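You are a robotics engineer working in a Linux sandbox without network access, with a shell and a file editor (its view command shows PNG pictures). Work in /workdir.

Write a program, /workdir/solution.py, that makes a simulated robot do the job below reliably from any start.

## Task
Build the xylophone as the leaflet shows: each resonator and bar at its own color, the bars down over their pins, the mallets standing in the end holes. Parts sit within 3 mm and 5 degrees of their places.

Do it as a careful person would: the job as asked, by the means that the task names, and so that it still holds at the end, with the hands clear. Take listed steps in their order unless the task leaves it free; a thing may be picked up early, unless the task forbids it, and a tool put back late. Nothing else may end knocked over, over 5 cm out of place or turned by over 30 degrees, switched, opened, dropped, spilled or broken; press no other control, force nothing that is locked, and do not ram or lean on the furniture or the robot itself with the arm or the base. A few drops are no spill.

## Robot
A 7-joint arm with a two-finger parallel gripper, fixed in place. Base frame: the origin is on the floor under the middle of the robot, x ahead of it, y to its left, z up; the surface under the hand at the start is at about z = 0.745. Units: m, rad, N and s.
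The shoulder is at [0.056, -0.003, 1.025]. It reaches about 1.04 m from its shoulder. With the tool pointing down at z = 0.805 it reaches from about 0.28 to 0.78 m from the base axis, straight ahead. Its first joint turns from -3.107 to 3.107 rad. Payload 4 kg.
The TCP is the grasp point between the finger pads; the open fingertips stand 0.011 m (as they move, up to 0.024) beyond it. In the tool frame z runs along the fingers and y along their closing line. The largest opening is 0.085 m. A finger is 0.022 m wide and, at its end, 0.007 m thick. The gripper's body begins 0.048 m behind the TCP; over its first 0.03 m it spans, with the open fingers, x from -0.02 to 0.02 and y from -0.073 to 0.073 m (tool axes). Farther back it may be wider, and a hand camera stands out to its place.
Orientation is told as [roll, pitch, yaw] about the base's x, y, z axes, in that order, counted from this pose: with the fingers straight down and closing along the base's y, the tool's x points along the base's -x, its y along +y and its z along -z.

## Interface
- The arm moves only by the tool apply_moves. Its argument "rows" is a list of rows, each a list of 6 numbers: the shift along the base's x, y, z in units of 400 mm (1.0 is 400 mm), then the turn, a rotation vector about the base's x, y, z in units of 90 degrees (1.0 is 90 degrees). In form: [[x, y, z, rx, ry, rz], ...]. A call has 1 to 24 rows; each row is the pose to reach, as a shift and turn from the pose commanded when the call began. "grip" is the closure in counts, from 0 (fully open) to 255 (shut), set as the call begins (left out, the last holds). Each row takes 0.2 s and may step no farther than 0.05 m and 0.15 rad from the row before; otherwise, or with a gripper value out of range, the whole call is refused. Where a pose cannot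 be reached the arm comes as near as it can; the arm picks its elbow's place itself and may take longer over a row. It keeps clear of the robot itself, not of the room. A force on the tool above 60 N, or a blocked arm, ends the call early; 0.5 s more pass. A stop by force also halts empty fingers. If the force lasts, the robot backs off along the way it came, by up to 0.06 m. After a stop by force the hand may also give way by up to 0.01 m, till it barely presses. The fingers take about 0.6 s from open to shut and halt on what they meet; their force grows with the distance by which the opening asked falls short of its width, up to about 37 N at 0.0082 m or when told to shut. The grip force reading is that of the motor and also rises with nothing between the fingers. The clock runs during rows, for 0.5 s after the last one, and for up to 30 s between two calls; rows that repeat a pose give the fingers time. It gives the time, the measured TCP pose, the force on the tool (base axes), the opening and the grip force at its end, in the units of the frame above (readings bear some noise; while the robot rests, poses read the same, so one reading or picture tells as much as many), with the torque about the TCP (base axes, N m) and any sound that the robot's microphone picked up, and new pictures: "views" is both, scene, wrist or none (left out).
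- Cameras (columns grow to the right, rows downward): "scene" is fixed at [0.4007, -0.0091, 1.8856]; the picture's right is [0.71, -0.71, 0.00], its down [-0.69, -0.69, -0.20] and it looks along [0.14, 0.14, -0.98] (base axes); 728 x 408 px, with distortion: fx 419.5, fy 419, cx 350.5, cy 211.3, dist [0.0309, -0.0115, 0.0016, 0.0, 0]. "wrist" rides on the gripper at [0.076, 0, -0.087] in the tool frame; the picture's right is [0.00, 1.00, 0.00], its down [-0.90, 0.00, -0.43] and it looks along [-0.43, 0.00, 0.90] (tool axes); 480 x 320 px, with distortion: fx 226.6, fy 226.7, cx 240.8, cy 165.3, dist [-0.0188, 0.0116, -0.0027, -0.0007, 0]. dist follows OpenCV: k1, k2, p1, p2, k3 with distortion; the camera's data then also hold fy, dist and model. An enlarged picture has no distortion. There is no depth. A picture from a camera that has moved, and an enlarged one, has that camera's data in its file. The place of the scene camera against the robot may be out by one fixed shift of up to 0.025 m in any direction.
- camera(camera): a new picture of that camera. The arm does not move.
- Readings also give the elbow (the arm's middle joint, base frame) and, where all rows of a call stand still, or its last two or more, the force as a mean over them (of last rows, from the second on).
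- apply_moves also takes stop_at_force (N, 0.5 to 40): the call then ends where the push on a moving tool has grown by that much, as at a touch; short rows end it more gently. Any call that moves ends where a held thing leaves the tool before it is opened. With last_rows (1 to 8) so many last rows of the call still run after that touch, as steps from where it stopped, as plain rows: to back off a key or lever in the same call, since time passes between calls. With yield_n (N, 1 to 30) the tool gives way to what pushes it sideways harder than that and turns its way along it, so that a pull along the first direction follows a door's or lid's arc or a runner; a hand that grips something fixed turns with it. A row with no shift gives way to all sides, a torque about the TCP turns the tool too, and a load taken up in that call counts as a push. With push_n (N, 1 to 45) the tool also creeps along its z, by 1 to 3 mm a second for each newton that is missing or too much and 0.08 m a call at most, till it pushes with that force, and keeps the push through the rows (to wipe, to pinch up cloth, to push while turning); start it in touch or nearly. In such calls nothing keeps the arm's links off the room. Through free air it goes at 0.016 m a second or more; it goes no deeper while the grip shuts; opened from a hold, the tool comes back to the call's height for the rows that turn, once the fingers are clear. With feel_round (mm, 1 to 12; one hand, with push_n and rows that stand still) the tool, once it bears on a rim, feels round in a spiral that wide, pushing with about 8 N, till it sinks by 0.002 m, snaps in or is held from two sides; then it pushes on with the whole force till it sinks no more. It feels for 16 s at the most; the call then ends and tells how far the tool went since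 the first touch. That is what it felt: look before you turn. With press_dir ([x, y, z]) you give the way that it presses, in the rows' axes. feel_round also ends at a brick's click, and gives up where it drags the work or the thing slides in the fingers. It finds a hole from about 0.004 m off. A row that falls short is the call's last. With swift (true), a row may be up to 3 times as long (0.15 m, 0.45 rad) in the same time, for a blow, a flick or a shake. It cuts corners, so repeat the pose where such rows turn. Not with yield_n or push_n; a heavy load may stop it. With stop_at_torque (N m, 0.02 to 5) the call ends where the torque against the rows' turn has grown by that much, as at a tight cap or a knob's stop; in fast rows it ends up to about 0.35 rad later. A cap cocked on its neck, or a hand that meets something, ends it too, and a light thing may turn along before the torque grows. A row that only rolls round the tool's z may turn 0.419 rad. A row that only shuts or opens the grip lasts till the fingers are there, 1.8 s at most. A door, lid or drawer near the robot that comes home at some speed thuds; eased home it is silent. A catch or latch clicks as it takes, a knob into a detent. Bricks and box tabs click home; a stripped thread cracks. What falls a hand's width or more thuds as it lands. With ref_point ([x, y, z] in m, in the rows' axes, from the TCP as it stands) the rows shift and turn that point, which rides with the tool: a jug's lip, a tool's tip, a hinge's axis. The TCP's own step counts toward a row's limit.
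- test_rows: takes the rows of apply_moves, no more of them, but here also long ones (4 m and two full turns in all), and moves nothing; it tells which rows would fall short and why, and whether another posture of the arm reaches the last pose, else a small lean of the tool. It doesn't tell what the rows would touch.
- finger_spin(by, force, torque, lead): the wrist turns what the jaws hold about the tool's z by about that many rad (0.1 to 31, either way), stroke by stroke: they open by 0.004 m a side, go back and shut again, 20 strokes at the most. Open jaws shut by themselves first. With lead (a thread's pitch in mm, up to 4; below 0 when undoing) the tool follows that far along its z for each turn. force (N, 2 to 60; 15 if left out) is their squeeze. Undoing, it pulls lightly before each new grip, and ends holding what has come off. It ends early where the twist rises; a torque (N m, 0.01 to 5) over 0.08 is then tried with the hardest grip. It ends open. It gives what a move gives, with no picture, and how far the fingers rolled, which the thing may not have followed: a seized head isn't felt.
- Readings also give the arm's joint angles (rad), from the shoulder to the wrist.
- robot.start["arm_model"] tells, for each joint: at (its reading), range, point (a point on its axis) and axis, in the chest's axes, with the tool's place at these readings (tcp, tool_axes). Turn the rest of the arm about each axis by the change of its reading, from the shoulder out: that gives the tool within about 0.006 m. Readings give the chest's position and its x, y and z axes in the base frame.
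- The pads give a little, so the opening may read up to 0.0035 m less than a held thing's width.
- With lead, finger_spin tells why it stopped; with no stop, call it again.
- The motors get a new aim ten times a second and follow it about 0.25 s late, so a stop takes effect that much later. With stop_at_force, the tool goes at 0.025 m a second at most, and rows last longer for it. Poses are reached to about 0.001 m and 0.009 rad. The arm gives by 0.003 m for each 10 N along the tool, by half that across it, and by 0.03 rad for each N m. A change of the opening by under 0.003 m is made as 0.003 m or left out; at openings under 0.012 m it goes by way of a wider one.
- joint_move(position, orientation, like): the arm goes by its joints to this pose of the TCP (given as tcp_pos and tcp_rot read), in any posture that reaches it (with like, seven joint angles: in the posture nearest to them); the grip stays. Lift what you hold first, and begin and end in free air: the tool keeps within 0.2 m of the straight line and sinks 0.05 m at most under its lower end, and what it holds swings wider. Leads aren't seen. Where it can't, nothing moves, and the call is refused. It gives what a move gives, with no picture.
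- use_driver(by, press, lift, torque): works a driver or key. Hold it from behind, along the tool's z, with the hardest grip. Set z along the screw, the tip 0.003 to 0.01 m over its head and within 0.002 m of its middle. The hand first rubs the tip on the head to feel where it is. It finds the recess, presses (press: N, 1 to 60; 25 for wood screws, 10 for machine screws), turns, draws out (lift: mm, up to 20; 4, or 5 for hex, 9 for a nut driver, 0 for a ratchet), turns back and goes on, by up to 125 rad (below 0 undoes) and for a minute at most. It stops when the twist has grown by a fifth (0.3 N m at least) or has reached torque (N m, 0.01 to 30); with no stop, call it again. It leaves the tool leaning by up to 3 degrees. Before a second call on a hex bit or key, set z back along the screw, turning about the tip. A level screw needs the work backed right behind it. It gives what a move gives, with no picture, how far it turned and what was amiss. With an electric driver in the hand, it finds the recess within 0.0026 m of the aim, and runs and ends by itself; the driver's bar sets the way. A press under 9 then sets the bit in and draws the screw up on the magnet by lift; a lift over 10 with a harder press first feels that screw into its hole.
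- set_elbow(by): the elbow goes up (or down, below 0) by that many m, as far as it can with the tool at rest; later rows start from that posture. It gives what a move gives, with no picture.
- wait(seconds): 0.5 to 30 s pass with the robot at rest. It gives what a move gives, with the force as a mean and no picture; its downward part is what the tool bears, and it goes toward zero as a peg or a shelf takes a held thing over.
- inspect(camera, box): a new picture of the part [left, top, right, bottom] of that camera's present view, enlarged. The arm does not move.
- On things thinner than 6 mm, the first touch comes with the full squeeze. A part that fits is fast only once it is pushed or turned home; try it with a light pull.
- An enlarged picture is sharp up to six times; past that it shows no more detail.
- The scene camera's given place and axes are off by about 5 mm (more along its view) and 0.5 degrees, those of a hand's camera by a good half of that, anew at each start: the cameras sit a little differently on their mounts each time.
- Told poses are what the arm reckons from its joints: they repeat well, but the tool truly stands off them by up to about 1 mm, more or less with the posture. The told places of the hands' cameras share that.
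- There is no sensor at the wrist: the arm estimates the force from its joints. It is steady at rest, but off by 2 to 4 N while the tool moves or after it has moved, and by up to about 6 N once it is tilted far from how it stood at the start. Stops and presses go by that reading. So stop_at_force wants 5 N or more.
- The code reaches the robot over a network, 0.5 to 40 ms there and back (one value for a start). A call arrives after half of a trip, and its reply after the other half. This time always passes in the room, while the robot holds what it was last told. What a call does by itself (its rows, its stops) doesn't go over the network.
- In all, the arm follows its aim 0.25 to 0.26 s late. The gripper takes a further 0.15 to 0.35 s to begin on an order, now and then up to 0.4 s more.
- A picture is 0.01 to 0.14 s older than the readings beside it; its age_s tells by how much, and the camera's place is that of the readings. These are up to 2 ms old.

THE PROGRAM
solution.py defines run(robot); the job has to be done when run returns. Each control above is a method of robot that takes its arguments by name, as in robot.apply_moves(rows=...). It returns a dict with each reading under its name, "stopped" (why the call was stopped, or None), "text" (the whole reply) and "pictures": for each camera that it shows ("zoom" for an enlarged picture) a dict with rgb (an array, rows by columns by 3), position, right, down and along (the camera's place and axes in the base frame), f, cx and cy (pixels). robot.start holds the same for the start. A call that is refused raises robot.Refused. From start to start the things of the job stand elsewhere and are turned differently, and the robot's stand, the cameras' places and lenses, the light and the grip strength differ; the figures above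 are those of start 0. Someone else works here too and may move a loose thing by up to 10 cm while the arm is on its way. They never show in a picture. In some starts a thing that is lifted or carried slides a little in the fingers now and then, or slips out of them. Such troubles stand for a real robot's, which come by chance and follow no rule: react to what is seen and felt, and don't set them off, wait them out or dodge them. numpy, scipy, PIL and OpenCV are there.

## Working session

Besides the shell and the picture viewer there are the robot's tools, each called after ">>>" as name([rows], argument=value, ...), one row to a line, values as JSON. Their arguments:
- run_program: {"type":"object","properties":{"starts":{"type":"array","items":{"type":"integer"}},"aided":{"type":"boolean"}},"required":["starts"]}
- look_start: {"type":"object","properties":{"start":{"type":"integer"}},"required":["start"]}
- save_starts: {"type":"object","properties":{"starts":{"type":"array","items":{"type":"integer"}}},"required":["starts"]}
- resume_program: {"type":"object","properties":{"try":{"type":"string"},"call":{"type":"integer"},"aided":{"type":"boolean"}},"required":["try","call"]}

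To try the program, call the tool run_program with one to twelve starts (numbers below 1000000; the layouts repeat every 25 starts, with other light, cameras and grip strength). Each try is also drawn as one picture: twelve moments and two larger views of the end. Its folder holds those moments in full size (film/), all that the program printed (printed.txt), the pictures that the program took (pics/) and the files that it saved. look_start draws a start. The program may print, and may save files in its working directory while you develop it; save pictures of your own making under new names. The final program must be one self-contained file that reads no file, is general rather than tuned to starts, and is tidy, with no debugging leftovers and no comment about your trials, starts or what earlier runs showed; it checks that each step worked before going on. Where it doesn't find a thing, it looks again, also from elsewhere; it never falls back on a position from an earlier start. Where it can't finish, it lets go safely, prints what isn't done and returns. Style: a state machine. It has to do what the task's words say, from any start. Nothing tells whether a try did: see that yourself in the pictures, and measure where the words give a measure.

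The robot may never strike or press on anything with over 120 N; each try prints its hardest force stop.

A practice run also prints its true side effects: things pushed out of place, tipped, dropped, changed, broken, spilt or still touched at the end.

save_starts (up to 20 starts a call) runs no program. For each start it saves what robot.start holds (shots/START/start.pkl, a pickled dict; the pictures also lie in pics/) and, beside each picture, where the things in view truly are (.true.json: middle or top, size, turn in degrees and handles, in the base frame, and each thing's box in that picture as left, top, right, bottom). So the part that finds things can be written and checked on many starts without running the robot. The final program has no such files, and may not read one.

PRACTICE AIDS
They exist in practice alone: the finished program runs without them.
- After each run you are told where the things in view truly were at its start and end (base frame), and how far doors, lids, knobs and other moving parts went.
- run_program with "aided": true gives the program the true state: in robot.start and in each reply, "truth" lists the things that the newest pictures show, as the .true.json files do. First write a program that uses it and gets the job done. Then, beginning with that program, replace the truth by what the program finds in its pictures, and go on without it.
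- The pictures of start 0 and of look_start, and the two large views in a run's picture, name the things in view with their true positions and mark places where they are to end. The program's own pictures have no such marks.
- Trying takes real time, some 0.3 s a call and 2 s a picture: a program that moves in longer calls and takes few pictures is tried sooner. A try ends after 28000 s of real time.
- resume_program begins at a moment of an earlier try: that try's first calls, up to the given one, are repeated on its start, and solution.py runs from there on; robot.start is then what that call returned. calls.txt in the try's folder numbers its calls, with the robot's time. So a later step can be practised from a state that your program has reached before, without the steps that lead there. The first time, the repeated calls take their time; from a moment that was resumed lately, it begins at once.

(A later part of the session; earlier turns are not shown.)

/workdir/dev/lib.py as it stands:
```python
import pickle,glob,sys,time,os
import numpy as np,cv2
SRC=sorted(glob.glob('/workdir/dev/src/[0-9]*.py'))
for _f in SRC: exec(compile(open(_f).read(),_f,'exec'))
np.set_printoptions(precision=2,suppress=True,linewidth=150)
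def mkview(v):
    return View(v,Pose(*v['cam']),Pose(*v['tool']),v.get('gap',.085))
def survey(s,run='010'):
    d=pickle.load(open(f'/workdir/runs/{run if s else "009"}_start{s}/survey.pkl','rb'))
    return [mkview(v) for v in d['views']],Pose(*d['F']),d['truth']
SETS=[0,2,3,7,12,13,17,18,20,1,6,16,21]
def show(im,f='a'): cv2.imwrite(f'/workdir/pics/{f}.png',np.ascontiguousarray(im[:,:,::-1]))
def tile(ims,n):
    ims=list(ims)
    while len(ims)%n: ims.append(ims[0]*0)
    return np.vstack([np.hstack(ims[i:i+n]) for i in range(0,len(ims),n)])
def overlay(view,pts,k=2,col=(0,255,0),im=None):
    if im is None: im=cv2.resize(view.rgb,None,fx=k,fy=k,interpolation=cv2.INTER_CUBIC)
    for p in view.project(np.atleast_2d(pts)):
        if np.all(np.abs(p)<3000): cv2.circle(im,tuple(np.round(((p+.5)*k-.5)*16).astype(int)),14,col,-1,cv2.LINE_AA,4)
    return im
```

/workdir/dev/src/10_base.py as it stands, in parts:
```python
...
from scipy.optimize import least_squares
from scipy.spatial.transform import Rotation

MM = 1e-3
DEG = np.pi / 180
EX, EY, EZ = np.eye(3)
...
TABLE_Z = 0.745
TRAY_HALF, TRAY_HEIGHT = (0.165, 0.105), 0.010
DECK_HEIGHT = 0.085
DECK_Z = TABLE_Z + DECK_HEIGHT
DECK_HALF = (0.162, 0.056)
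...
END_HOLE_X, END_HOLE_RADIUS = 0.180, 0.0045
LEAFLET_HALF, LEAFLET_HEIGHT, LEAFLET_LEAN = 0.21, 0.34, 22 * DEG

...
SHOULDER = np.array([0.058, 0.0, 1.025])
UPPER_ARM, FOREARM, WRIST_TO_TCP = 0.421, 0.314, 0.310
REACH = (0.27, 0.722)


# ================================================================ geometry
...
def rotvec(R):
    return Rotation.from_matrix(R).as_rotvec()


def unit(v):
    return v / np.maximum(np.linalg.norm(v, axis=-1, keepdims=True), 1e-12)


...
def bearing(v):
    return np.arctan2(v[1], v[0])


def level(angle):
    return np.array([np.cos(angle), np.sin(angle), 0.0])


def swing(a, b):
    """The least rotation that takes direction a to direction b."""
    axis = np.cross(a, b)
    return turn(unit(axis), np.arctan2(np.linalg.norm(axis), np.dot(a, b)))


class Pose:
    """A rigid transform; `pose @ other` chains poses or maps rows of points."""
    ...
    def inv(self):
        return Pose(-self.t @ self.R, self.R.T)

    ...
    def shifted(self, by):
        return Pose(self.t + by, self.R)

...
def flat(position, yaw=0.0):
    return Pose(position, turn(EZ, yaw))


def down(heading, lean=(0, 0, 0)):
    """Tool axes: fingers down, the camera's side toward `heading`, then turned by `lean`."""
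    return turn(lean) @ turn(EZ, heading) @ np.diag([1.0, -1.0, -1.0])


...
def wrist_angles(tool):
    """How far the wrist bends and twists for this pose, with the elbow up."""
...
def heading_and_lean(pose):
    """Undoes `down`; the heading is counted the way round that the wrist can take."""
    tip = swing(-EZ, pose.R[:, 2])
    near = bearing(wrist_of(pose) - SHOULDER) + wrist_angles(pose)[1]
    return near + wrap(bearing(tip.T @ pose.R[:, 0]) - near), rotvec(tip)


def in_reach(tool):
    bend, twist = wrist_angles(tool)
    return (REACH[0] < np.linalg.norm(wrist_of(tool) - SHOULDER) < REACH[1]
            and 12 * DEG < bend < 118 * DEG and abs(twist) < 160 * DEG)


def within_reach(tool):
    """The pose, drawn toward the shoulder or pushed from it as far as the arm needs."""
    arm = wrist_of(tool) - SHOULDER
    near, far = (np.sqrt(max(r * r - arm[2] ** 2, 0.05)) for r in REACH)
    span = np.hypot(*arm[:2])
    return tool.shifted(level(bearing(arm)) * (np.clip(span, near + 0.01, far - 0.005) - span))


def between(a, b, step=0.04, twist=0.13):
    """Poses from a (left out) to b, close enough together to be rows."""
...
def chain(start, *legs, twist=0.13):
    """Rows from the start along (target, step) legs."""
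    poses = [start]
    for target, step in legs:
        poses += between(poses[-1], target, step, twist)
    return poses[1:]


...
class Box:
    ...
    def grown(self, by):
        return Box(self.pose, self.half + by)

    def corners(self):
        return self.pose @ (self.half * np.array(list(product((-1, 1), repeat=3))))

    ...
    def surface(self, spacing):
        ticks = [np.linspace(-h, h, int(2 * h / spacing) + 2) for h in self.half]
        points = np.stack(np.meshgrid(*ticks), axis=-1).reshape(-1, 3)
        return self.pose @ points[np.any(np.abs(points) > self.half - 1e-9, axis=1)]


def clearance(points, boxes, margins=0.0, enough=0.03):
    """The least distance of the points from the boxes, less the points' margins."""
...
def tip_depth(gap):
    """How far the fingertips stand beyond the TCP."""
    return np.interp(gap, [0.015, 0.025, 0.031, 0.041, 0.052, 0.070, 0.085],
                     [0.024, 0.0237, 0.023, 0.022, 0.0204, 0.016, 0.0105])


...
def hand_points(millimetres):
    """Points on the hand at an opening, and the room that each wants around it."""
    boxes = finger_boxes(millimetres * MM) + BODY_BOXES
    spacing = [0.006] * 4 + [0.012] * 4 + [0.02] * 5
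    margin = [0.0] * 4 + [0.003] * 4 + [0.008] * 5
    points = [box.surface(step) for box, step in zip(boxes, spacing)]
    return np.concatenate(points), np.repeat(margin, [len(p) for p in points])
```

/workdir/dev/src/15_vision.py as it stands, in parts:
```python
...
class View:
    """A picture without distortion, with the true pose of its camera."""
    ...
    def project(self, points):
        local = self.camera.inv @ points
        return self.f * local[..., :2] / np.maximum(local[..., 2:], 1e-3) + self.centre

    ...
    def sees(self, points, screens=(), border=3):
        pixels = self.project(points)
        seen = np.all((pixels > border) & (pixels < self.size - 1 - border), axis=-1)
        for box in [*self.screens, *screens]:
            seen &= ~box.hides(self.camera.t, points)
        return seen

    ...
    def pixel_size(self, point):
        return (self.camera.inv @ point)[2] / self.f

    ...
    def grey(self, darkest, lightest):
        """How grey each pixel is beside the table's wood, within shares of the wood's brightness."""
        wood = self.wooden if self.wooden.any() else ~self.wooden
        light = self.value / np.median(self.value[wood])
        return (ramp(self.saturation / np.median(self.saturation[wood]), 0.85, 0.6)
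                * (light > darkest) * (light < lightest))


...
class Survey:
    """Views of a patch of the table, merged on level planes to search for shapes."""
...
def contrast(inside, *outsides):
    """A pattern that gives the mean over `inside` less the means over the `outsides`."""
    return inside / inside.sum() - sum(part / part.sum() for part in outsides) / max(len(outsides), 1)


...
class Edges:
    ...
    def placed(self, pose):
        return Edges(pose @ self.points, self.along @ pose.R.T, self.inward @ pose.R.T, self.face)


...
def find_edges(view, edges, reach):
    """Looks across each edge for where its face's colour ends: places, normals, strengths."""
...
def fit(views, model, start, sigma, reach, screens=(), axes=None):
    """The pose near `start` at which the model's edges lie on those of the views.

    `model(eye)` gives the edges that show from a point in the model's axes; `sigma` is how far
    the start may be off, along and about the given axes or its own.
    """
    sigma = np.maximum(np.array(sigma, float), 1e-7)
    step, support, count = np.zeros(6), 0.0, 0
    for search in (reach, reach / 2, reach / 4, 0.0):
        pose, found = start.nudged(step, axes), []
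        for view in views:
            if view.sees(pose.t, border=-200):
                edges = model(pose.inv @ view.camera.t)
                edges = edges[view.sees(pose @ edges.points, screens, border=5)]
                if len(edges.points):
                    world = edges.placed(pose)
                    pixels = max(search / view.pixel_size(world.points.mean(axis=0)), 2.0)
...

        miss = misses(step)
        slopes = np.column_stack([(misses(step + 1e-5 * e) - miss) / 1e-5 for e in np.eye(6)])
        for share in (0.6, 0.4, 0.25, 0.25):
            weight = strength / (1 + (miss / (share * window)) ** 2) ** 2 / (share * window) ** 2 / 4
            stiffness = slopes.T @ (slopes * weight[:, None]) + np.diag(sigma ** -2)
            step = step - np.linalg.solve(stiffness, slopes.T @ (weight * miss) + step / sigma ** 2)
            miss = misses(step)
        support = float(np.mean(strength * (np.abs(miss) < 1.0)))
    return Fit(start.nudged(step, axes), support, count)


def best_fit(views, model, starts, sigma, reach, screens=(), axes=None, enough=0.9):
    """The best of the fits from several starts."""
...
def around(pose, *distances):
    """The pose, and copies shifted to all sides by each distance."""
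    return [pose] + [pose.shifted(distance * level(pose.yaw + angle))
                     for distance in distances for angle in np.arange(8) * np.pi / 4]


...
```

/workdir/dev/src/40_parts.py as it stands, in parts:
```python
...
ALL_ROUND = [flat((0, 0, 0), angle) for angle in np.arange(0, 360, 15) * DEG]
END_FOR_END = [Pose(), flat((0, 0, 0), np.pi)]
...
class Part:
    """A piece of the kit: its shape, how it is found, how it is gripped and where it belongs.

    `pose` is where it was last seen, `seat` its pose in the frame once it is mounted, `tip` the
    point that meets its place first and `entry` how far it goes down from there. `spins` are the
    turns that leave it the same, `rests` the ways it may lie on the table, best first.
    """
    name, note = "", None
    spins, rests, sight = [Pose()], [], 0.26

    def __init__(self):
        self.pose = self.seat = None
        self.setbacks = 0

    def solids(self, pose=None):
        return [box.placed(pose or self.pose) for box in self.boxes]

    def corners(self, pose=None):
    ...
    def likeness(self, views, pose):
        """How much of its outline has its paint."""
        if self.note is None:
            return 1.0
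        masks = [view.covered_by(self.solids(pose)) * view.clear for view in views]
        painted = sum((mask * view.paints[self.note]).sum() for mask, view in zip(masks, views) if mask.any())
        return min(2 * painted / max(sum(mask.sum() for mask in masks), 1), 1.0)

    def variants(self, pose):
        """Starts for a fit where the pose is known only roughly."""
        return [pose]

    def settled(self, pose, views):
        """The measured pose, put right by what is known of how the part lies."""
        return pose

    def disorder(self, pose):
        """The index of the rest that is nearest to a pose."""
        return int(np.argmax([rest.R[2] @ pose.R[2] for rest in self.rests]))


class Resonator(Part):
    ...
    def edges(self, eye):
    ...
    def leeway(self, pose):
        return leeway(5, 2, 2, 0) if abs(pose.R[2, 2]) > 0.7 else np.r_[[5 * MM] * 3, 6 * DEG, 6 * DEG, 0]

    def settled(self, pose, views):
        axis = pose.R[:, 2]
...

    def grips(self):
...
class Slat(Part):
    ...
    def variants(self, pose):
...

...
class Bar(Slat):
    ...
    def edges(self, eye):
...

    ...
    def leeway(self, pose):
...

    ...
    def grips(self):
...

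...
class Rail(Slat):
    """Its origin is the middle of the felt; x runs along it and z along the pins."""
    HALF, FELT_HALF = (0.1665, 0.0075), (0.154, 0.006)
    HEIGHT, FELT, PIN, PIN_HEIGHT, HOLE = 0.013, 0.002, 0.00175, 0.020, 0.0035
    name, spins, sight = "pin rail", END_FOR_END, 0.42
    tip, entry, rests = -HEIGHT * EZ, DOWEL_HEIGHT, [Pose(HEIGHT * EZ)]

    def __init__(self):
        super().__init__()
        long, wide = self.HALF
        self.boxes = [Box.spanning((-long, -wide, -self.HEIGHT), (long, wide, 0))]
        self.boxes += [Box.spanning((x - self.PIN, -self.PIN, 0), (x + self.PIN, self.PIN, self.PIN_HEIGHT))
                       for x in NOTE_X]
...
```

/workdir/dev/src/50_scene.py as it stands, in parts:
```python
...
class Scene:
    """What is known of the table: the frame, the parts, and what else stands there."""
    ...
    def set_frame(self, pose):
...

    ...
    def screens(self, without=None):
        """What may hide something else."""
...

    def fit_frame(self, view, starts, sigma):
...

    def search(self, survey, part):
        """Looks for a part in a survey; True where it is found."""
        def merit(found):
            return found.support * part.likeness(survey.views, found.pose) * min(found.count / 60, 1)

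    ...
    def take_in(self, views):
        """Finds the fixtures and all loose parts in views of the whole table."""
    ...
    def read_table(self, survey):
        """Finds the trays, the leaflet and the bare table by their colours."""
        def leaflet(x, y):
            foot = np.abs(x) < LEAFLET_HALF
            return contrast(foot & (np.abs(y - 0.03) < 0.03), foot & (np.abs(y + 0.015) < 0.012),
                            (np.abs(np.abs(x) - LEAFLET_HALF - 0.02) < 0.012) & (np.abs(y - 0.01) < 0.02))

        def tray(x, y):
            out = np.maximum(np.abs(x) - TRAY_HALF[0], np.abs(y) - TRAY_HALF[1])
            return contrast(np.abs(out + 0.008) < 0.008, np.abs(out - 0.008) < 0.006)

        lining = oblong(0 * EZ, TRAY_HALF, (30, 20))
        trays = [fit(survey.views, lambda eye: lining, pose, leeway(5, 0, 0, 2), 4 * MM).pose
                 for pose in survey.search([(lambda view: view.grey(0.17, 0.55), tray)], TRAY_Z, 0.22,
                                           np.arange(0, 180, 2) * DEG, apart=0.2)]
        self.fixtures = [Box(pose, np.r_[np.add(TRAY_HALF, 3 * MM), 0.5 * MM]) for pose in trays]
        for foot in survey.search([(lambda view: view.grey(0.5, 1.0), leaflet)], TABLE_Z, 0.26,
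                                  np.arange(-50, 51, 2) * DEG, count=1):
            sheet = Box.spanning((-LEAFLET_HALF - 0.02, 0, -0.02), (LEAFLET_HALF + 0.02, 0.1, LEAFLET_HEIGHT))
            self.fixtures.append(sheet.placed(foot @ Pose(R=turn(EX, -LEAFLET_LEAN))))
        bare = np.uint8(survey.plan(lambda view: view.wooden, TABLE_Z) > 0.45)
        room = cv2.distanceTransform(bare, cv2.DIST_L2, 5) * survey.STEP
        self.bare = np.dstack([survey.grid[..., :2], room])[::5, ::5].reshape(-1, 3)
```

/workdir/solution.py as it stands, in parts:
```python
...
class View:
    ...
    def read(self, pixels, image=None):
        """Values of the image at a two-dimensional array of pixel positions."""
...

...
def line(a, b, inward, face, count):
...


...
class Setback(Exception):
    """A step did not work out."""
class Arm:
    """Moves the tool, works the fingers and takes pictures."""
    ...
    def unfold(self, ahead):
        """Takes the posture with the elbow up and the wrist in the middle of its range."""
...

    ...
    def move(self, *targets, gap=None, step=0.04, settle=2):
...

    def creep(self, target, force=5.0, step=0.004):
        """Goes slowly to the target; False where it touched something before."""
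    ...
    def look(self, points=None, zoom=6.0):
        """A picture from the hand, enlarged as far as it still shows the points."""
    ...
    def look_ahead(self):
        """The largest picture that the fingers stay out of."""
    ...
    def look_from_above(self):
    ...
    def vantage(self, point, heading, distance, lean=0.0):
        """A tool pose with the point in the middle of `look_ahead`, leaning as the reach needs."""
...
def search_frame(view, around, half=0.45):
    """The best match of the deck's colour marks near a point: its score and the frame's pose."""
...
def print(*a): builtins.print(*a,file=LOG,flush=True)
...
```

View /workdir/pics/a.png

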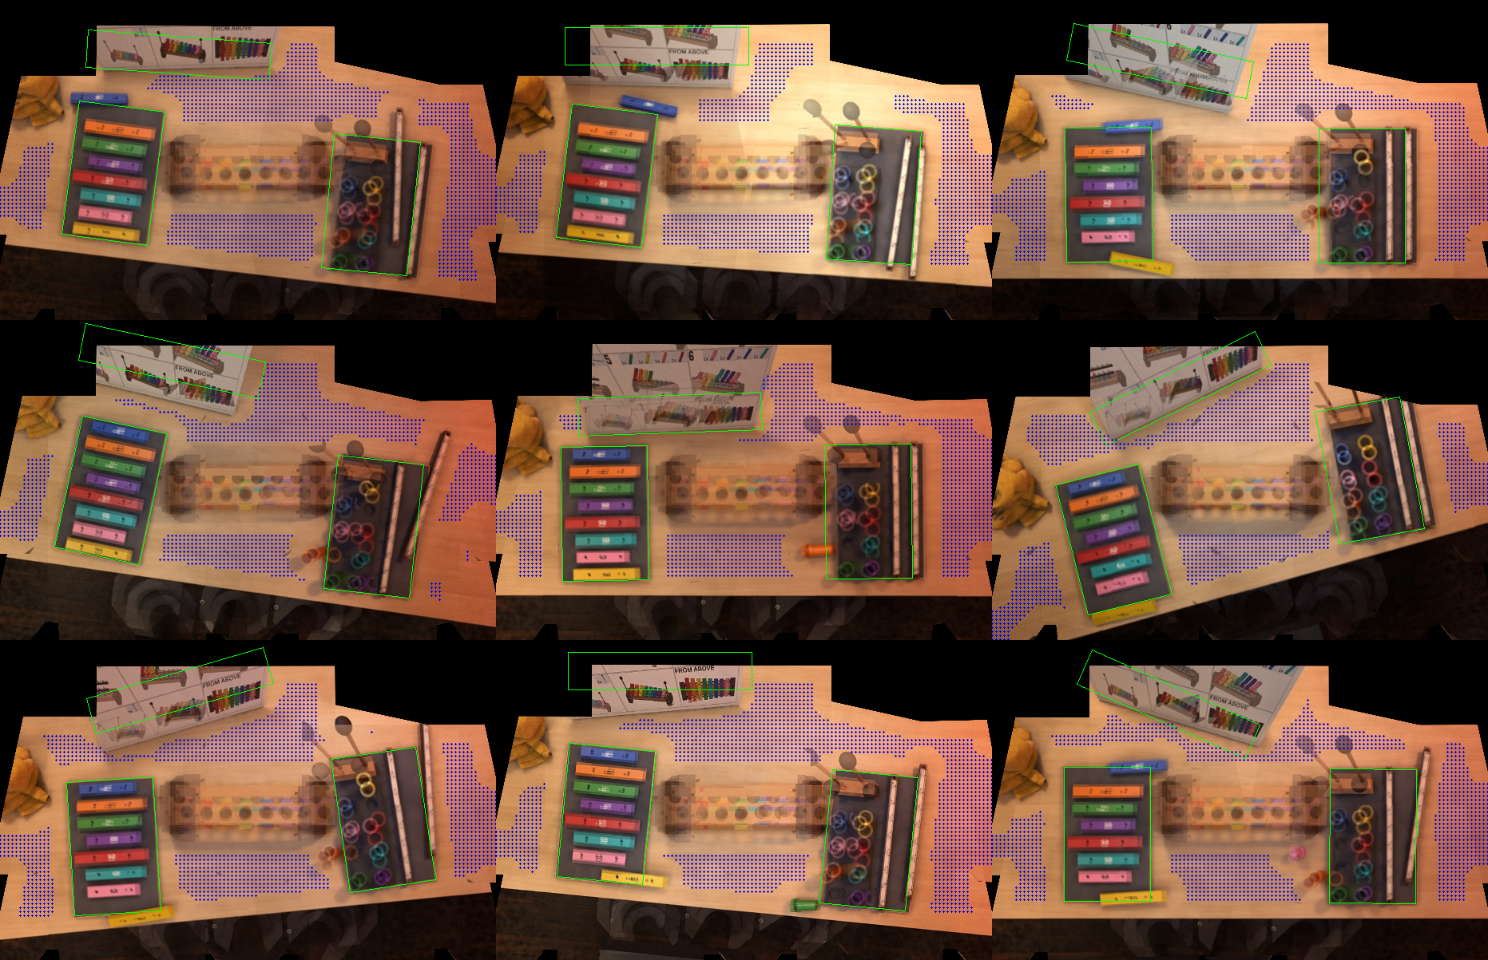

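```bash
cd /workdir/dev; python3 - <<'E'
s=open('src/50_scene.py').read()
s=s.replace('''            foot = np.abs(x) < LEAFLET_HALF
            return contrast(foot & (np.abs(y - 0.03) < 0.03), foot & (np.abs(y + 0.015) < 0.012),
                            (np.abs(np.abs(x) - LEAFLET_HALF - 0.02) < 0.012) & (np.abs(y - 0.01) < 0.02))
''','''            foot = np.abs(x) < LEAFLET_HALF
            return contrast(foot & (np.abs(y - 0.01) < 0.01), foot & (np.abs(y + 0.012) < 0.012))
''').replace("return contrast(np.abs(out + 0.008) < 0.008, np.abs(out - 0.008) < 0.006)","return contrast((out < 0) * (1 + 2 * (out > -0.012)), np.abs(out - 0.008) < 0.006)")
s=s.replace('''        for foot in survey.search([(lambda view: view.grey(0.5, 1.0), leaflet)], TABLE_Z, 0.26,
''','''        behind = Survey(survey.views, self.frame @ Pose((0, 0.26, 0)), (0.62, 0.17))
        for foot in behind.search([(lambda view: view.grey(0.5, 1.03), leaflet)], TABLE_Z, 0.22,
''').replace("min(found.count / 60, 1)","min(found.count / 110, 1)")
open('src/50_scene.py','w').write(s)
s=open('src/10_base.py').read()
s=s.replace("0.21, 0.34, 22 * DEG","0.205, 0.34, 28 * DEG")
open('src/10_base.py','w').write(s)
E
cat > src/60_plan.py <<'E'


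# ================================================================ planning
@dataclass
class Transfer:
    """A way to take a part (as turned by `spin`) and set it down at `goal`; `seat` is that goal
    in the frame's axes, or None where the part is only set down to be gripped anew."""
    grip: Grip
    spin: Pose
    goal: Pose
    seat: Pose
    cost: float


def backed_off(tool, distance):
    """The pose raised within the plane of the finger pads."""
    closing = tool.R[:, 1]
    return tool.shifted(distance * unit(EZ - closing[2] * closing))


def effort(tool, grip, rise, obstacles):
    """What it costs to come down to a pose with open fingers; infinite where that can't be done."""
    path = [backed_off(tool, share * rise) for share in (0, 0.5, 1)]
    if not (in_reach(path[0]) and in_reach(path[2])):
        return np.inf
    points, margins = hand_points(round(grip.opening / MM))
    points = points + (tip_depth(grip.width) - tip_depth(grip.opening)) * EZ
    cost = (wrist_angles(tool)[1] / (100 * DEG)) ** 2
    for pose, wanted in zip(path, (0.003, 0.006, 0.006)):
        room = clearance(pose @ points, obstacles, margins, enough=0.015)
        if room < 0.8 * MM:
            return np.inf
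        cost += max(wanted - room, 0) / (2 * MM)
    return cost


def best_transfer(part, pose, goals, obstacles, mounting):
    """The cheapest transfer to one of the goals, each given as (cost, pose, seat)."""
    best = None
    least = min((cost for cost, _, _ in goals), default=np.inf)
    for grip in sorted(part.grips(), key=lambda grip: grip.cost):
        if best and grip.cost + least >= best.cost:
            break
        if mounting and not grip.exact:
            continue
        takes = [(effort(tool, grip, HOVER, obstacles), spin) for spin in part.spins
                 for tool in [pose @ spin @ grip.pose] if gripping(tool)]
        take, spin = min(takes, key=lambda entry: entry[0], default=(np.inf, None))
        rise = HOVER / 2 + (part.entry if mounting else 0)
        for cost, goal, seat in sorted(goals, key=lambda entry: entry[0]):
            cost += grip.cost + take
            if cost >= (best.cost if best else np.inf):
                break
            if gripping(goal @ grip.pose):
                cost += effort(goal @ grip.pose, grip, rise, obstacles)
                if cost < (best.cost if best else np.inf):
                    best = Transfer(grip, spin, goal, seat, cost)
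    return best


def gripping(tool):
    """Whether the fingers point downward and close across a roughly level line."""
    return tool.R[2, 2] < -0.3 and abs(tool.R[2, 1]) < 0.6


def stopovers(scene, part, rest):
    """Goals on the bare table, best in front of the frame, for a part to lie in one of its rests."""
    spots = scene.bare[scene.bare[:, 2] > 0.045]
    wish = scene.frame @ np.array([0, -0.18, 0])
    costs = np.linalg.norm(spots[:, :2] - wish[:2], axis=1) / 0.05 + np.maximum(0.08 - spots[:, 2], 0) / 0.02
    others = scene.obstacles(part)[1:]
    bare, chosen = cKDTree(scene.bare[:, :2]), []
    for index in np.argsort(costs):
        if len(chosen) < 6 and all(np.linalg.norm(spots[index, :2] - spots[other, :2]) > 0.05 for other in chosen):
            chosen.append(index)
    goals = []
    for index, spin in product(chosen, ALL_ROUND[::2]):
        goal = flat([*spots[index, :2], TABLE_Z], scene.frame.yaw) @ spin @ rest
        body = np.concatenate([box.surface(0.02) for box in part.solids(goal)])
        if scene.bare[bare.query(body[:, :2])[1], 2].min() > 0.015 and clearance(body, others) > 0.02:
            goals.append((costs[index], goal, None))
    return goals


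def plan_transfer(scene, part, pose=None, foresight=True):
    """The next transfer toward the part's seat: straight there, or by way of the table."""
    pose, obstacles = pose or part.pose, scene.obstacles(part)
    seats = [(0.0, scene.frame @ seat, seat) for seat in part.seats(scene.mounted)]
    transfer = best_transfer(part, pose, seats, obstacles, True)
    for rest in part.rests[:part.disorder(pose) + foresight] if not transfer else []:
        goals = stopovers(scene, part, rest)
        for _ in range(8):
            transfer = best_transfer(part, pose, goals, obstacles, False)
            if not transfer:
                break
            if not foresight or plan_transfer(scene, part, part.settled(transfer.goal, []), False):
                return transfer
            goals = [entry for entry in goals if entry[1] is not transfer.goal]
            transfer = None
    return transfer


def plan_path(start, target, points, margins, obstacles):
    """Rows to the target by the lowest way over the obstacles."""
    best, most = None, -np.inf
    for rise in np.arange(0, 0.34, 0.03):
        z = min(start.t[2], target.t[2]) + rise
        up, over = (within_reach(pose.shifted((z - pose.t[2]) * EZ)) if z > pose.t[2] else pose
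                    for pose in (start, target))
        across = [within_reach(pose) for pose in between(up, over)[:-1]] + [over]
        descent = between(over, target) if over is not target else []
        room = np.inf
        for pose in across + descent:
            aside = min(np.linalg.norm((pose.t - end.t)[:2]) + 0.2 * np.linalg.norm(rotvec(pose.R @ end.R.T))
                        for end in (start, target))
            room = min(room, clearance(pose @ points, obstacles, margins) - min(0.002 + aside / 2, 0.02))
        if room > most + 1 * MM:
            best, most = [up] * (up is not start) + across + descent, room
        if room > 0:
            break
    log("  path", len(best), "room", most / MM, "top", max(p.t[2] for p in best)) if most < 0 else None  #D
    return chain(start, *((pose, 0.045) for pose in best), twist=0.14)
E
cat > src/70_build.py <<'E'


# ================================================================ the job
class State(Enum):
    FIND_FRAME = auto()
    CALIBRATE = auto()
    SURVEY = auto()
    CHOOSE = auto()
    LOCATE = auto()
    PICK = auto()
    MOUNT = auto()
    SET_DOWN = auto()
    CHECK = auto()
    RECOVER = auto()
    REVIEW = auto()
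    PARK = auto()
    END = auto()


# Where the survey looks, in the frame's axes, and the hand's heading from the frame's back.
SURVEY_STOPS = ((-0.33, -0.07, 90), (-0.30, -0.16, 0), (-0.32, 0.08, 0), (-0.10, 0.20, 0), (0, -0.14, 0),
                (0.30, -0.16, 0), (0.33, 0.06, 0), (0.30, 0.16, -90), (0.36, -0.07, -90))


class Builder:
    """The state machine; each state's method does its work and names the next state."""
    PATIENCE = 8

    def __init__(self, robot):
        self.arm, self.scene = Arm(robot), Scene()
        self.part = self.transfer = None
        self.held = None
        self.surveys = self.setbacks = 0

    def run(self):
        state = State.FIND_FRAME
        while state is not State.END:
            log("%.0f %.0f" % (self.arm.reading["time_s"], time.process_time()), state.name, self.part and self.part.name)  #D
            try:
                state = getattr(self, state.name.lower())()
            except (Setback, self.arm.robot.Refused) as setback:
                log("SETBACK", self.part and self.part.name, setback)  #D
                self.setbacks += 1
                state = State.END if state is State.PARK else State.RECOVER

    # ------------------------------------------------------------ moving and measuring
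    def travel(self, target, gap=None, settle=2):
        """Goes to a pose, over whatever stands in the way."""
        points, margins = hand_points(round(max(self.arm.gap, gap or 0) / MM))
        if self.held:
            load = np.concatenate([box.surface(0.012) for box in self.part.solids(self.held)])
            points, margins = np.vstack([points, load]), np.r_[margins, np.zeros(len(load))]
        obstacles = self.scene.obstacles(self.part if self.held else None)
        self.arm.run(plan_path(self.arm.aim, target, points, margins, obstacles), gap, settle)

    def go_to_see(self, point, heading, distance, lean=0.0, sides=(0.0,), gap=None):
        """Goes to the first vantage on a point that leaves the hand clear of everything."""
        points, margins = hand_points(round(max(self.arm.gap, gap or 0) / MM))
        obstacles = self.scene.obstacles()
        for farther, aside in product(np.arange(0, 0.2, 0.04), sides):
            tool = self.arm.vantage(point, heading, distance + farther, lean, aside)
            if clearance(tool @ points, obstacles, margins) > 0.025:
                break
        self.travel(tool, gap)

    def measure(self, views, starts, sigma, axes=None):
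        part = self.part
        found = best_fit(views, part.edges, starts, sigma, 3 * MM, self.scene.screens(part), axes, enough=0.7)
        RECS.append((part.name, "held" if self.held else "rest", len(PICS), len(views), starts[0], found.pose, found.support))  #D
        return found

    def follow_frame(self, view):
        """Measures the frame in a view, so that what is held can be set against it."""
        found = self.scene.fit_frame(view, around(self.scene.frame, 4 * MM), leeway(2, 0.7, 0.1, 0.5))
        log("  frame", found.support, found.count, self.scene.frame.inv @ found.pose)  #D
        if found.support < 0.55:
            raise Setback("the frame is not where it was")
        self.scene.set_frame(found.pose)

    def follow_held(self, view):
        """Measures how the part sits in the fingers."""
        expected = view.tool @ self.held
        starts = [expected] + [expected.shifted(view.tool.R @ shift * MM)
                               for shift in ((4, 0, 0), (-4, 0, 0), (0, 0, 4), (8, 0, 0), (-8, 0, 0))]
        sigma = np.r_[3 * MM, 1 * MM, 1.5 * MM, 2 * DEG, 3 * DEG, 1.5 * DEG]
        found = self.measure([view], starts, sigma, view.tool.R)
        log("  held", found.support, found.count, (view.tool.R.T @ (found.pose.t - expected.t)) / MM, view.tool.R.T @ rotvec(found.pose.R @ expected.R.T) / DEG)  #D
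        if found.support < 0.4:
            raise Setback("the part is not in the fingers as it was")
        self.held, self.part.pose = view.tool.inv @ found.pose, found.pose

    def holding(self):
        return abs(self.arm.gap - self.transfer.grip.width) < 0.0055

    def let_go(self):
        """Opens the fingers and draws them up off the part."""
        self.arm.grip(self.transfer.grip.opening)
        self.held = None
        self.arm.run(chain(self.arm.aim, (backed_off(self.arm.aim, 0.02), 0.01),
                           (within_reach(backed_off(self.arm.aim, HOVER)), 0.03)))

    # ------------------------------------------------------------ finding things
    def find_frame(self):
        arm, scene = self.arm, self.scene
        score, hint = search_frame(arm.look_from_above(), np.array([0.35, 0, 0]), 0.8)
        hints = [hint.t] * (score > 0.35)
        if scene.frame is None:
            arm.unfold(bearing(hint.t - SHOULDER) if hints else 0.0)
        for spot in hints + [SHOULDER * EX + 0.52 * level(angle * DEG) + DECK_Z * EZ for angle in (0, -45, 45)]:
            for _ in range(2):
                arm.move(within_reach(arm.aim.shifted(EZ * max(1.05 - arm.aim.t[2], 0))),
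                         arm.vantage(spot, bearing(spot - SHOULDER), 0.34, 10 * DEG))
                view = arm.look()
                score, guess = search_frame(view, spot)
                scene.set_frame(guess)
                found = scene.fit_frame(view, around(guess, 4 * MM), leeway(5, 5, 0, 2))
                log("  seek", score, found.support, found.count, found.pose)  #D
                if found.support > 0.7 and found.count > 150:
                    scene.set_frame(found.pose)
                    return State.CALIBRATE if arm.mount is arm.told_mount else State.SURVEY
                if score < 0.35:
                    break
                spot = guess.t
        scene.frame = None
        return State.PARK

    def calibrate(self):
        """Finds how the camera truly sits on the hand, from five views of the frame."""
        arm, frame = self.arm, self.scene.frame
        deck = Box(frame, np.array([*DECK_HALF, 0])).corners()
        tools, sightings = [], []
        for along, twist, lean in ((-0.1, 0, 17), (0, 80, 0), (0, 0, 0), (0, -80, 0), (0.1, 0, 17)):
            R = down(frame.yaw + (90 + twist) * DEG, frame.R[:, 0] * lean * DEG)
            arm.move(within_reach(Pose(frame @ (along * EX) - 0.15 * R[:, 2], R)), settle=4)
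            view = arm.look(deck)
            found = self.scene.fit_frame(view, around(frame, 5 * MM, 10 * MM, 15 * MM), leeway(5, 4, 0, 2))
            found = self.scene.fit_frame(view, [found.pose], leeway(5, 5, 2, 2))
            if found.support < 0.7:
                raise Setback("the frame is not where it was")
            tools.append(view.tool)
            sightings.append(view.camera.inv @ found.pose)
        mount, frame, worst = calibrate(arm.told_mount, tools, sightings, frame)
        log("  calibrated", worst / MM, (arm.told_mount.inv @ mount).t / MM, frame)  #D
        if worst > 2 * MM:
            raise Setback("the views of the frame disagree")
        arm.mount, self.scene.frame = mount, frame
        return State.SURVEY

    def survey(self):
        """Looks over the whole table, from other places each time."""
        arm, frame = self.arm, self.scene.frame
        shift = 0.07 * level(2.4 * self.surveys) * (self.surveys > 0)
        self.surveys += 1
        arm.move(within_reach(arm.aim.shifted(EZ * max(1.07 - arm.aim.t[2], 0))), gap=0.085, settle=0)
        views = []
        for along, across, twist in SURVEY_STOPS:
            point = frame @ (np.array([along, across, -DECK_HEIGHT]) + shift)
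            arm.move(arm.vantage(point, frame.yaw + (90 + twist) * DEG, 0.45, (25 if across > 0.18 else 8) * DEG))
            views.append(arm.look_ahead())
        self.scene.take_in(views)
        if any(part.pose is None for part in self.scene.parts) and self.surveys < 2:
            return State.SURVEY
        return State.CHOOSE

    def choose(self):
        """Picks the next part in the leaflet's order."""
        waiting = next(filter(None, ([part for part in step if not part.seat] for step in self.scene.steps)), None)
        if not waiting:
            return State.REVIEW
        self.part = min(waiting, key=lambda part: part.setbacks // 3)
        if self.part.setbacks >= self.PATIENCE:
            return State.PARK
        if self.part.pose is None:
            self.part.setbacks += 2
            return State.SURVEY
        return State.LOCATE

    def locate(self):
        """Looks at the part from near by, plans its transfer and hovers over it."""
        arm, scene, part = self.arm, self.scene, self.part
        transfer = plan_transfer(scene, part)
        middle = part.pose @ (part.tip / 2 * isinstance(part, Resonator))
        heading = (heading_and_lean(part.pose @ transfer.spin @ transfer.grip.pose)[0] if transfer
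                   else bearing(middle - SHOULDER))
        inward = np.sign(np.cross(level(heading), middle - SHOULDER)[2])
        self.go_to_see(middle, heading, part.sight, sides=(inward * 20 * DEG, -inward * 20 * DEG),
                       gap=max(transfer.grip.opening, 0.05) if transfer else 0.085)
        aside = arm.look(np.vstack([box.grown(0.012).corners() for box in part.solids()]))
        starts = [start for pose in around(part.pose, 4 * MM) for start in part.variants(pose)]
        found = self.measure([aside], starts, part.leeway(part.pose))
        log("  aside", found.support, found.count, part.pose.inv @ found.pose)  #D
        if found.support < 0.45 or part.likeness([aside], found.pose) < 0.3:
            raise Setback("the part is not where it was")
        part.pose = part.settled(found.pose, [aside])
        for _ in range(3):
            transfer = self.transfer = plan_transfer(scene, part)
            if not transfer:
                raise Setback("there is no way to grip the part")
            hover = backed_off(part.pose @ transfer.spin @ transfer.grip.pose, HOVER)
            log("  plan", transfer.cost, transfer.grip.pose, "seat" if transfer.seat else transfer.goal, "tool", hover, heading_and_lean(hover)[0] / DEG)  #D
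            self.travel(hover, transfer.grip.opening, settle=3)
            above = arm.look(np.vstack([box.grown(0.006).corners() for box in part.solids()]))
            found = self.measure([aside, above], part.variants(part.pose), part.leeway(part.pose))
            latest = self.measure([above], [found.pose], leeway(1, 0.3, 0.3, 0.5))
            log("  above", found.support, latest.support, latest.count, part.pose.inv @ latest.pose, latest.pose)  #D
            if latest.support < 0.45:
                raise Setback("the part is not where it was")
            before, part.pose = part.pose, part.settled(latest.pose, [aside, above])
            if np.linalg.norm(rotvec(before.R.T @ part.pose.R)) < 5 * DEG:
                break
        return State.PICK

    # ------------------------------------------------------------ handling
    def pick(self):
        arm, part, grip = self.arm, self.part, self.transfer.grip
        part.pose = part.pose @ self.transfer.spin
        tool = part.pose @ grip.pose
        arm.creep((backed_off(tool, HOVER - 0.01), 0.005), (tool, 0.005))
        short = np.linalg.norm(arm.tool.t - tool.t)
        if short > 2.5 * MM:
            raise Setback("the fingers met something on their way down")
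        arm.grip(grip.width - 0.009)
        log("  gripped", arm.gap / MM, arm.reading["grip_force"], (arm.tool.t - tool.t) / MM, arm.reading["contact_force"])  #D
        if not self.holding():
            raise Setback("the fingers did not close on the part")
        self.held = arm.tool.inv @ part.pose
        self.held.t[1] -= (self.held @ grip.pose.t)[1]
        lifted = within_reach(arm.aim.shifted(HOVER * EZ))
        arm.run(chain(arm.aim, (arm.aim.shifted(0.01 * EZ), 0.005), (lifted, 0.015)), settle=0)
        return State.MOUNT if self.transfer.seat else State.SET_DOWN

    def aligned(self, goal, lift, turning):
        """The tool pose that brings the held part's tip over that of its goal."""
        part, aim = self.part, self.arm.aim
        R = np.eye(3)
        if turning:
            R = goal.R @ part.pose.R.T if len(part.spins) < 3 else swing(part.pose.R[:, 2], goal.R[:, 2])
        return Pose(goal @ part.tip + lift * EZ + R @ (aim.t - part.pose @ part.tip), R @ aim.R)

    def mount(self):
        """Carries the part over its seat, lines it up by sight and lowers it."""
        arm, scene, part, seat = self.arm, self.scene, self.part, self.transfer.seat
        self.travel((scene.frame @ seat).shifted((part.entry + HOVER / 2) * EZ) @ self.held.inv, settle=3)
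        lift = part.entry + 0.005
        for attempt in range(6):
            goal = scene.frame @ seat
            deck = Box(scene.frame @ Pose(seat.t * EX), np.array([0.065, 0.032, 0])).corners()
            view = arm.look(np.vstack([deck, part.corners(arm.tool @ self.held)]))
            part.pose = view.tool @ self.held
            self.follow_frame(view)
            self.follow_held(view)
            goal = scene.frame @ seat
            miss = np.linalg.norm((part.pose @ part.tip - goal @ part.tip)[:2])
            target = self.aligned(goal, lift, True)
            twist = np.linalg.norm(rotvec(target.R @ arm.aim.R.T))
            log("  align", (goal.R.T @ (part.pose @ part.tip - goal @ part.tip)) / MM, goal.R.T @ rotvec(target.R @ arm.aim.R.T) / DEG)  #D
            straight = twist < part.straightness or attempt > 2
            if attempt and straight and miss < 1 * MM:
                break
            arm.run(chain(arm.aim, (self.aligned(goal, lift, not straight), 0.012), twist=0.05), settle=3)
        over, home = (self.aligned(goal, height, False) for height in (lift - 0.001, -0.0007))
        inside = self.aligned(goal, part.entry - 0.004, False)
        near = self.aligned(goal, 0.003, False)
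        arm.run([over], settle=1)
        arm.creep((inside, 0.0015), (near, 0.005), (home, 0.0015))
        short = arm.tool.t[2] - home.t[2]
        log("  lowered", short / MM, arm.reading["contact_force"], arm.gap / MM)  #D
        if short > 2.5 * MM:
            raise Setback("the part did not go home")
        self.let_go()
        part.pose = goal
        return State.CHECK

    def set_down(self):
        """Sets the part on the table, to take it anew."""
        arm, part, goal = self.arm, self.part, self.transfer.goal
        self.travel(goal.shifted(HOVER / 2 * EZ) @ self.held.inv, settle=3)
        self.follow_held(arm.look(part.corners(arm.tool @ self.held)))
        arm.creep((self.aligned(goal, 0.012, True), 0.005))
        arm.creep((arm.aim.shifted(-0.016 * EZ), 0.0015), force=5.0)
        part.pose = part.settled(arm.tool @ self.held, [])
        log("  set down", goal.inv @ part.pose, arm.reading["contact_force"])  #D
        self.let_go()
        part.setbacks += 1
        return State.LOCATE

    def check(self):
        """Sees that the part sits at its place."""
        arm, scene, part, seat = self.arm, self.scene, self.part, self.transfer.seat
        deck = Box(scene.frame @ Pose(seat.t * EX), np.array([0.065, 0.032, 0])).corners()
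        view = arm.look(np.vstack([deck, part.corners()]))
        self.follow_frame(view)
        goal = scene.frame @ seat
        found = self.measure([view], [goal, goal.shifted(4 * MM * EZ)], leeway(1.5, 2, 1, 1))
        off = goal.inv @ found.pose
        log("  check", found.support, found.count, off)  #D
        part.pose = found.pose
        if found.support < 0.4 or np.linalg.norm(off.t) > 2.5 * MM or off.tilt > 4 * DEG:
            raise Setback("the part does not sit at its place")
        part.seat = scene.frame.inv @ found.pose
        return State.CHOOSE

    def recover(self):
        return State.PARK

    def review(self):
        return State.PARK

    def park(self):
        arm = self.arm
        arm.move(within_reach(arm.aim.shifted(EZ * max(1.1 - arm.aim.t[2], 0))))
        ahead = bearing(arm.aim.t - SHOULDER)
        arm.move(Pose(SHOULDER * EX + 0.32 * level(ahead) + 1.12 * EZ, down(ahead)))
        return State.END


def run(robot):
    global LOGF  #D
    LOGF = open("log.txt", "w")  #D
    builder = Builder(robot)
    try:  #D
        builder.run()  #DD
    finally:  #D
        plain = lambda x: (x.t, x.R) if isinstance(x, Pose) else x  #D
        pickle.dump(dict(pics=[tuple(map(plain, p)) for p in PICS], recs=[tuple(map(plain, p)) for p in RECS]), open("dev.pkl", "wb"))  #D
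    undone = [part.name for part in builder.scene.loose]
    print("Not mounted: " + ", ".join(undone) if undone else "The xylophone is built.")
E
python3 - <<'E'
s=open('src/10_base.py').read()
s=s.replace("from scipy.spatial.transform","from scipy.spatial import cKDTree\nfrom scipy.spatial.transform").replace("REACH = (0.27, 0.722)\n","REACH = (0.27, 0.722)\nHOVER = 0.05\n")
open('src/10_base.py','w').write(s)
s=open('src/40_parts.py').read()
s=s.replace("    spins, rests, sight = [Pose()], [], 0.26\n","    spins, rests, sight, straightness = [Pose()], [], 0.26, 0.7 * DEG\n")
s=s.replace('name, spins, sight = "pin rail", END_FOR_END, 0.42','name, spins, sight, straightness = "pin rail", END_FOR_END, 0.42, 0.4 * DEG')
s=s.replace("return int(np.argmax([rest.R[2] @ pose.R[2] for rest in self.rests]))","return int(np.argmax([rest.R[2, 2] * pose.R[2, 2] - abs(rest.R[2, 2]) / 2 for rest in self.rests] or [0]))")
open('src/40_parts.py','w').write(s)
E
cat > build.py <<'E'
import glob,sys,re
final=len(sys.argv)>1 and sys.argv[1]=='final'
files=sorted(glob.glob('/workdir/dev/src/[0-9]*.py'))
dev=files.pop(0)
text=''.join(open(f).read() for f in files)
if final:
    out=[]
    for l in text.split('\n'):
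        if l.endswith('#DD'): out.append(l[4:-5])
        elif not l.endswith('#D'): out.append(l)
    text='\n'.join(out)
else:
    text=text.replace('\nMM = 1e-3','\n'+open(dev).read()+'MM = 1e-3',1)
    for extra in sys.argv[1:]: text+='\n'+open(extra).read()
compile(text,'solution.py','exec')
open('/workdir/solution.py','w').write(text); print(len(text.split('\n')),'lines')
E
cat > t4.py <<'E'
from lib import *
import lib
lib.log=lambda *a: None
for s in [int(a) for a in sys.argv[1:]] or SETS[:9]:
    f=f'/tmp/scene{s}.pkl'
    if not os.path.exists(f):
        V,F,T=survey(s); sc=Scene(); sc.frame=F; sc.take_in(V)
        pickle.dump((F,[p.pose for p in sc.parts],sc.fixtures,sc.bare),open(f,'wb'))
    sc=Scene(); sc.frame,poses,sc.fixtures,sc.bare=pickle.load(open(f,'rb'))
    for p,q in zip(sc.parts,poses): p.pose=q
    t0=time.time(); o=[]
    for p in sc.parts:
        if not p.pose: o.append(p.name+' missing'); continue
        if isinstance(p,Slat) and p.pose.tilt<8*DEG: p.pose=flat(p.pose.t,p.pose.yaw)
        for k in range(5):
            t=plan_transfer(sc,p)
            if not t: o.append(p.name+' NONE'); break
            tool=p.pose@t.spin@t.grip.pose
            if not t.seat or t.grip.cost>0: o.append('%s c%.0f/%.0f t%.0f>%.0f%s'%(p.name[:3]+p.name.split()[-1][0],t.grip.cost,t.cost,180-tool.tilt/DEG,180-(t.goal@t.grip.pose).tilt/DEG,'' if t.seat else '*'))
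            p.pose=p.settled(t.goal,[])
            if t.seat: break
        p.seat=p.seats(sc.mounted)[0] if not t else t.seat; p.pose=sc.frame@p.seat
    print(s,'%.0fs'%(time.time()-t0),', '.join(o))
E
python3 t4.py
```

```text
0 1s orab c1/2 t15>15, blue bar NONE, mallet missing
2 1s blub c12/17 t47>46*, malm c1/1 t13>12
3 1s yelr c2/4 t15>15
7 1s yelr c2/5 t15>15, pinr c1/2 t15>15, blub c1/2 t15>15, malm c1/1 t12>12
12 1s orar c3/5 t29>55*, malm c1/1 t13>12, malm c1/1 t13>12
13 1s yelb c2/2 t25>0, mallet missing, mallet missing
17 1s yelr c2/4 t15>15, pinr c3/4 t0>0, yelb c2/2 t20>0, greb c2/2 t0>0, pinb c2/2 t0>0, malm c1/1 t13>12
18 1s grer c3/7 t24>65*, pinr c2/3 t9>0, orab c2/2 t0>0, yelb c2/3 t10>0, greb c2/2 t0>0, malm c1/1 t13>12, mallet missing
20 1s pinr c2/6 t45>45*, pinr c3/7 t25>65*, yelb c1/2 t15>15, malm c1/1 t11>12
```

```bash
cd /workdir/dev; python3 - <<'E'
s=open('src/50_scene.py').read()
s=s.replace("self.fixtures = [Box(pose, np.r_[np.add(TRAY_HALF, 3 * MM), 0.5 * MM]) for pose in trays]","""self.fixtures = [Box(pose.shifted(-TRAY_HEIGHT * EZ), np.r_[np.add(TRAY_HALF, 3 * MM), TRAY_HEIGHT])
                         for pose in trays]""")
s=s.replace("min(found.count / 110, 1)","min(found.count / ample, 1)").replace('''        def merit(found):''','''        ample = 1.5 * len(part.edges(np.array([0.1, 0.1, 0.4])).points)

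        def merit(found):''')
open('src/50_scene.py','w').write(s)
E
python3 build.py
```

```text
1638 lines
```

>>> run_program(starts=[5])

```text
start 5: the program ran to its end; ended at 86 s after 38 calls; force stops 0; side effects: none; picture: runs/011_start5/film.png
truly, at the start (base frame, m): xylophone frame middle [0.564, -0.003, 0.793], turned -85.0 degrees; red resonator middle [0.486, -0.313, 0.795], turned -90.0 degrees; red xylophone bar middle [0.495, 0.332, 0.761], turned 1.0 degrees; orange resonator middle [0.428, -0.257, 0.791], turned -90.0 degrees; orange xylophone bar middle [0.621, 0.326, 0.761], turned 1.0 degrees; yellow resonator middle [0.544, -0.313, 0.787], turned -90.0 degrees; yellow xylophone bar middle [0.36, 0.337, 0.761], turned -175.0 degrees; green resonator middle [0.37, -0.257, 0.785], turned -90.0 degrees; green xylophone bar middle [0.579, 0.333, 0.761], turned 1.0 degrees; teal resonator middle [0.428, -0.313, 0.781], turned -90.0 degrees; teal xylophone bar middle [0.453, 0.323, 0.761], turned 1.0 degrees; blue resonator middle [0.544, -0.257, 0.778], turned -90.0 degrees; blue xylophone bar middle [0.663, 0.335, 0.761], turned 1.0 degrees; purple resonator middle [0.37, -0.313, 0.776], turned -90.0 degrees; purple xylophone bar middle [0.537, 0.325, 0.761], turned 1.0 degrees; pink resonator middle [0.486, -0.257, 0.774], turned -90.0 degrees
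truly, at the end (base frame, m): xylophone frame middle [0.564, -0.003, 0.793], turned -85.0 degrees; red resonator middle [0.486, -0.313, 0.795], turned -90.0 degrees; red xylophone bar middle [0.495, 0.332, 0.761], turned 1.0 degrees; orange resonator middle [0.428, -0.257, 0.791], turned -90.0 degrees; orange xylophone bar middle [0.621, 0.326, 0.761], turned 1.0 degrees; yellow resonator middle [0.544, -0.313, 0.787], turned -90.0 degrees; yellow xylophone bar middle [0.36, 0.337, 0.761], turned -175.0 degrees; green resonator middle [0.37, -0.257, 0.785], turned -90.0 degrees; green xylophone bar middle [0.579, 0.333, 0.761], turned 1.0 degrees; teal resonator middle [0.428, -0.313, 0.781], turned -90.0 degrees; teal xylophone bar middle [0.453, 0.323, 0.761], turned 1.0 degrees; blue resonator middle [0.544, -0.257, 0.778], turned -90.0 degrees; blue xylophone bar middle [0.663, 0.335, 0.761], turned 1.0 degrees; purple resonator middle [0.37, -0.313, 0.776], turned -90.0 degrees; purple xylophone bar middle [0.537, 0.325, 0.761], turned 1.0 degrees; pink resonator middle [0.486, -0.257, 0.774], turned -90.0 degrees
Not mounted: red resonator, orange resonator, yellow resonator, green resonator, teal resonator, blue resonator, purple resonator, pink resonator, pin rail, pin rail, red bar, orange bar, yellow bar, green bar, teal bar, blue bar, purple bar, pink bar, mallet, mallet
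```

```bash
cd /workdir/runs/011_start5; cut -c1-150 log.txt | grep -v "search.* bar"
```

```text
0 0 FIND_FRAME None
  seek 0.76 1.00 224 <565.5 -3.6 832.1 y-85.2 t0.0>
13 4 CALIBRATE None
  calibrated 0.42 [-1.6, 0.7, 2.7] <562.6 -1.2 829.9 y-84.9 t0.0>
32 5 SURVEY None
  search pin rail 0.94 400 0.94 <504.0 -371.7 768.9 y0.0 t1.4>
  search pin rail 0.92 404 0.92 <504.1 -417.8 769.0 y0.1 t1.8>
  search mallet 0.65 143 0.65 <624.5 -255.4 931.4 y-85.0 t1.6>
  search mallet 0.44 134 0.44 <623.9 -310.9 932.6 y-84.9 t0.3>
  search red resonator 0.82 210 0.82 <485.5 -311.9 835.5 y-84.9 t0.8>
  search orange resonator 0.76 215 0.76 <427.3 -255.9 825.5 y-84.9 t1.0>
  search yellow resonator 0.79 272 0.79 <543.4 -311.8 818.8 y-84.9 t2.3>
  search green resonator 0.82 216 0.82 <369.6 -256.1 814.5 y-84.9 t0.8>
  search teal resonator 0.80 140 0.80 <427.7 -311.9 808.4 y-85.0 t1.5>
  search blue resonator 0.85 292 0.85 <543.1 -255.6 801.4 y-85.0 t2.2>
  search purple resonator 0.72 151 0.72 <369.4 -311.8 796.1 y-84.9 t0.7>
  search pink resonator 0.80 297 0.80 <485.3 -255.7 793.4 y-84.9 t1.0>
58 28 CHOOSE None
58 28 LOCATE red resonator
  aside 0.45 76 <0.5 0.4 0.5 y-0.0 t0.8>
SETBACK red resonator the part is not where it was
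82 28 RECOVER red resonator
82 28 PARK red resonator
```

```bash
cd /workdir/dev; python3 - <<'E'
s=open('src/15_vision.py').read()
s=s.replace("for search in (reach, reach / 2, reach / 4, 0.0):","for search in (reach, reach / 2, 1 * MM, 1 * MM):").replace("(np.abs(miss) < 1.0)","(np.abs(miss) < window / 2)")
open('src/15_vision.py','w').write(s)
E
cat >> lib.py <<'E'
import json
def rundir(r): return glob.glob(f'/workdir/runs/{r}*')[0] if '_' not in r else f'/workdir/runs/{r}'
class Run:
    def __init__(s,r):
        s.dir=rundir(r); d=pickle.load(open(s.dir+'/dev.pkl','rb')); s.pics,s.recs=d['pics'],d['recs']
        s.files=sorted(glob.glob(s.dir+'/pics/*_zoom.png'),key=lambda f:int(os.path.basename(f).split('_')[0]))[-len(s.pics):]
    def view(s,i):
        f=s.files[i]; P=json.load(open(f[:-4]+'.json')); P['rgb']=cv2.imread(f)[:,:,::-1].copy()
        cam,tool,gap=s.pics[i]
        return View(P,Pose(*cam),Pose(*tool) if tool else None,gap)
    def rec(s,k):
        name,tag,n,nv,a,b,sup=s.recs[k]
        return partnamed(name),[s.view(i) for i in range(n-nv,n)],Pose(*a),Pose(*b),sup
def partnamed(name): return [p for p in Scene().parts if p.name==name][0]
def showfit(view,part,pose,k=1.5):
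    e=part.edges(pose.inv@view.camera.t).placed(pose); e=e[view.sees(e.points,border=5)]
    im=cv2.resize(view.rgb,None,fx=k,fy=k,interpolation=cv2.INTER_CUBIC)
    if len(e.points):
        w=max(1e-3/view.pixel_size(pose.t),2); at,n,st=find_edges(view,e,w); miss=((view.project(e.points)-at)*n).sum(1)
        good=(st>.5)&(np.abs(miss)<w/2)
        if good.any(): overlay(view,e.points[good],k,(0,255,0),im)
        if (~good).any(): overlay(view,e.points[~good],k,(0,200,255),im)
    return im
def resid(view,part,pose):
    """mean outward offset (mm) of each run of edge points"""
    E=part.edges(pose.inv@view.camera.t); e=E.placed(pose); ok=view.sees(e.points,border=5); e=e[ok];E=E[ok]
    ps=view.pixel_size(pose.t); w=max(1.5e-3/ps,2); at,n,st=find_edges(view,e,w)
    out=((at-view.project(e.points))*n).sum(1)*(view.camera.inv@e.points)[:,2]/view.f*1e3
    return E,out,st
E
cat > v.py <<'E'
from lib import *
R=Run(sys.argv[1]); ims=[]
for k in map(int,sys.argv[2:]):
    p,V,a,b,sup=R.rec(k); im=showfit(V[-1],p,b); cv2.putText(im,'%d %s %.2f'%(k,p.name,sup),(5,18),0,.6,(255,255,255),2); ims.append(im)
im=tile(ims,min(len(ims),2 if len(ims)<5 else 3))
show(im if im.shape[1]<1600 else cv2.resize(im,None,fx=.72,fy=.72,interpolation=cv2.INTER_AREA))
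E
cat > loose.py <<'E'
_m=Builder.measure
def _measure(self,*a,**k):
    f=_m(self,*a,**k); log('    true support',f.support); f.support=max(f.support,.5); return f
Builder.measure=_measure
E
python3 v.py 011 0; python3 build.py loose.py
```

```text
1643 lines
```

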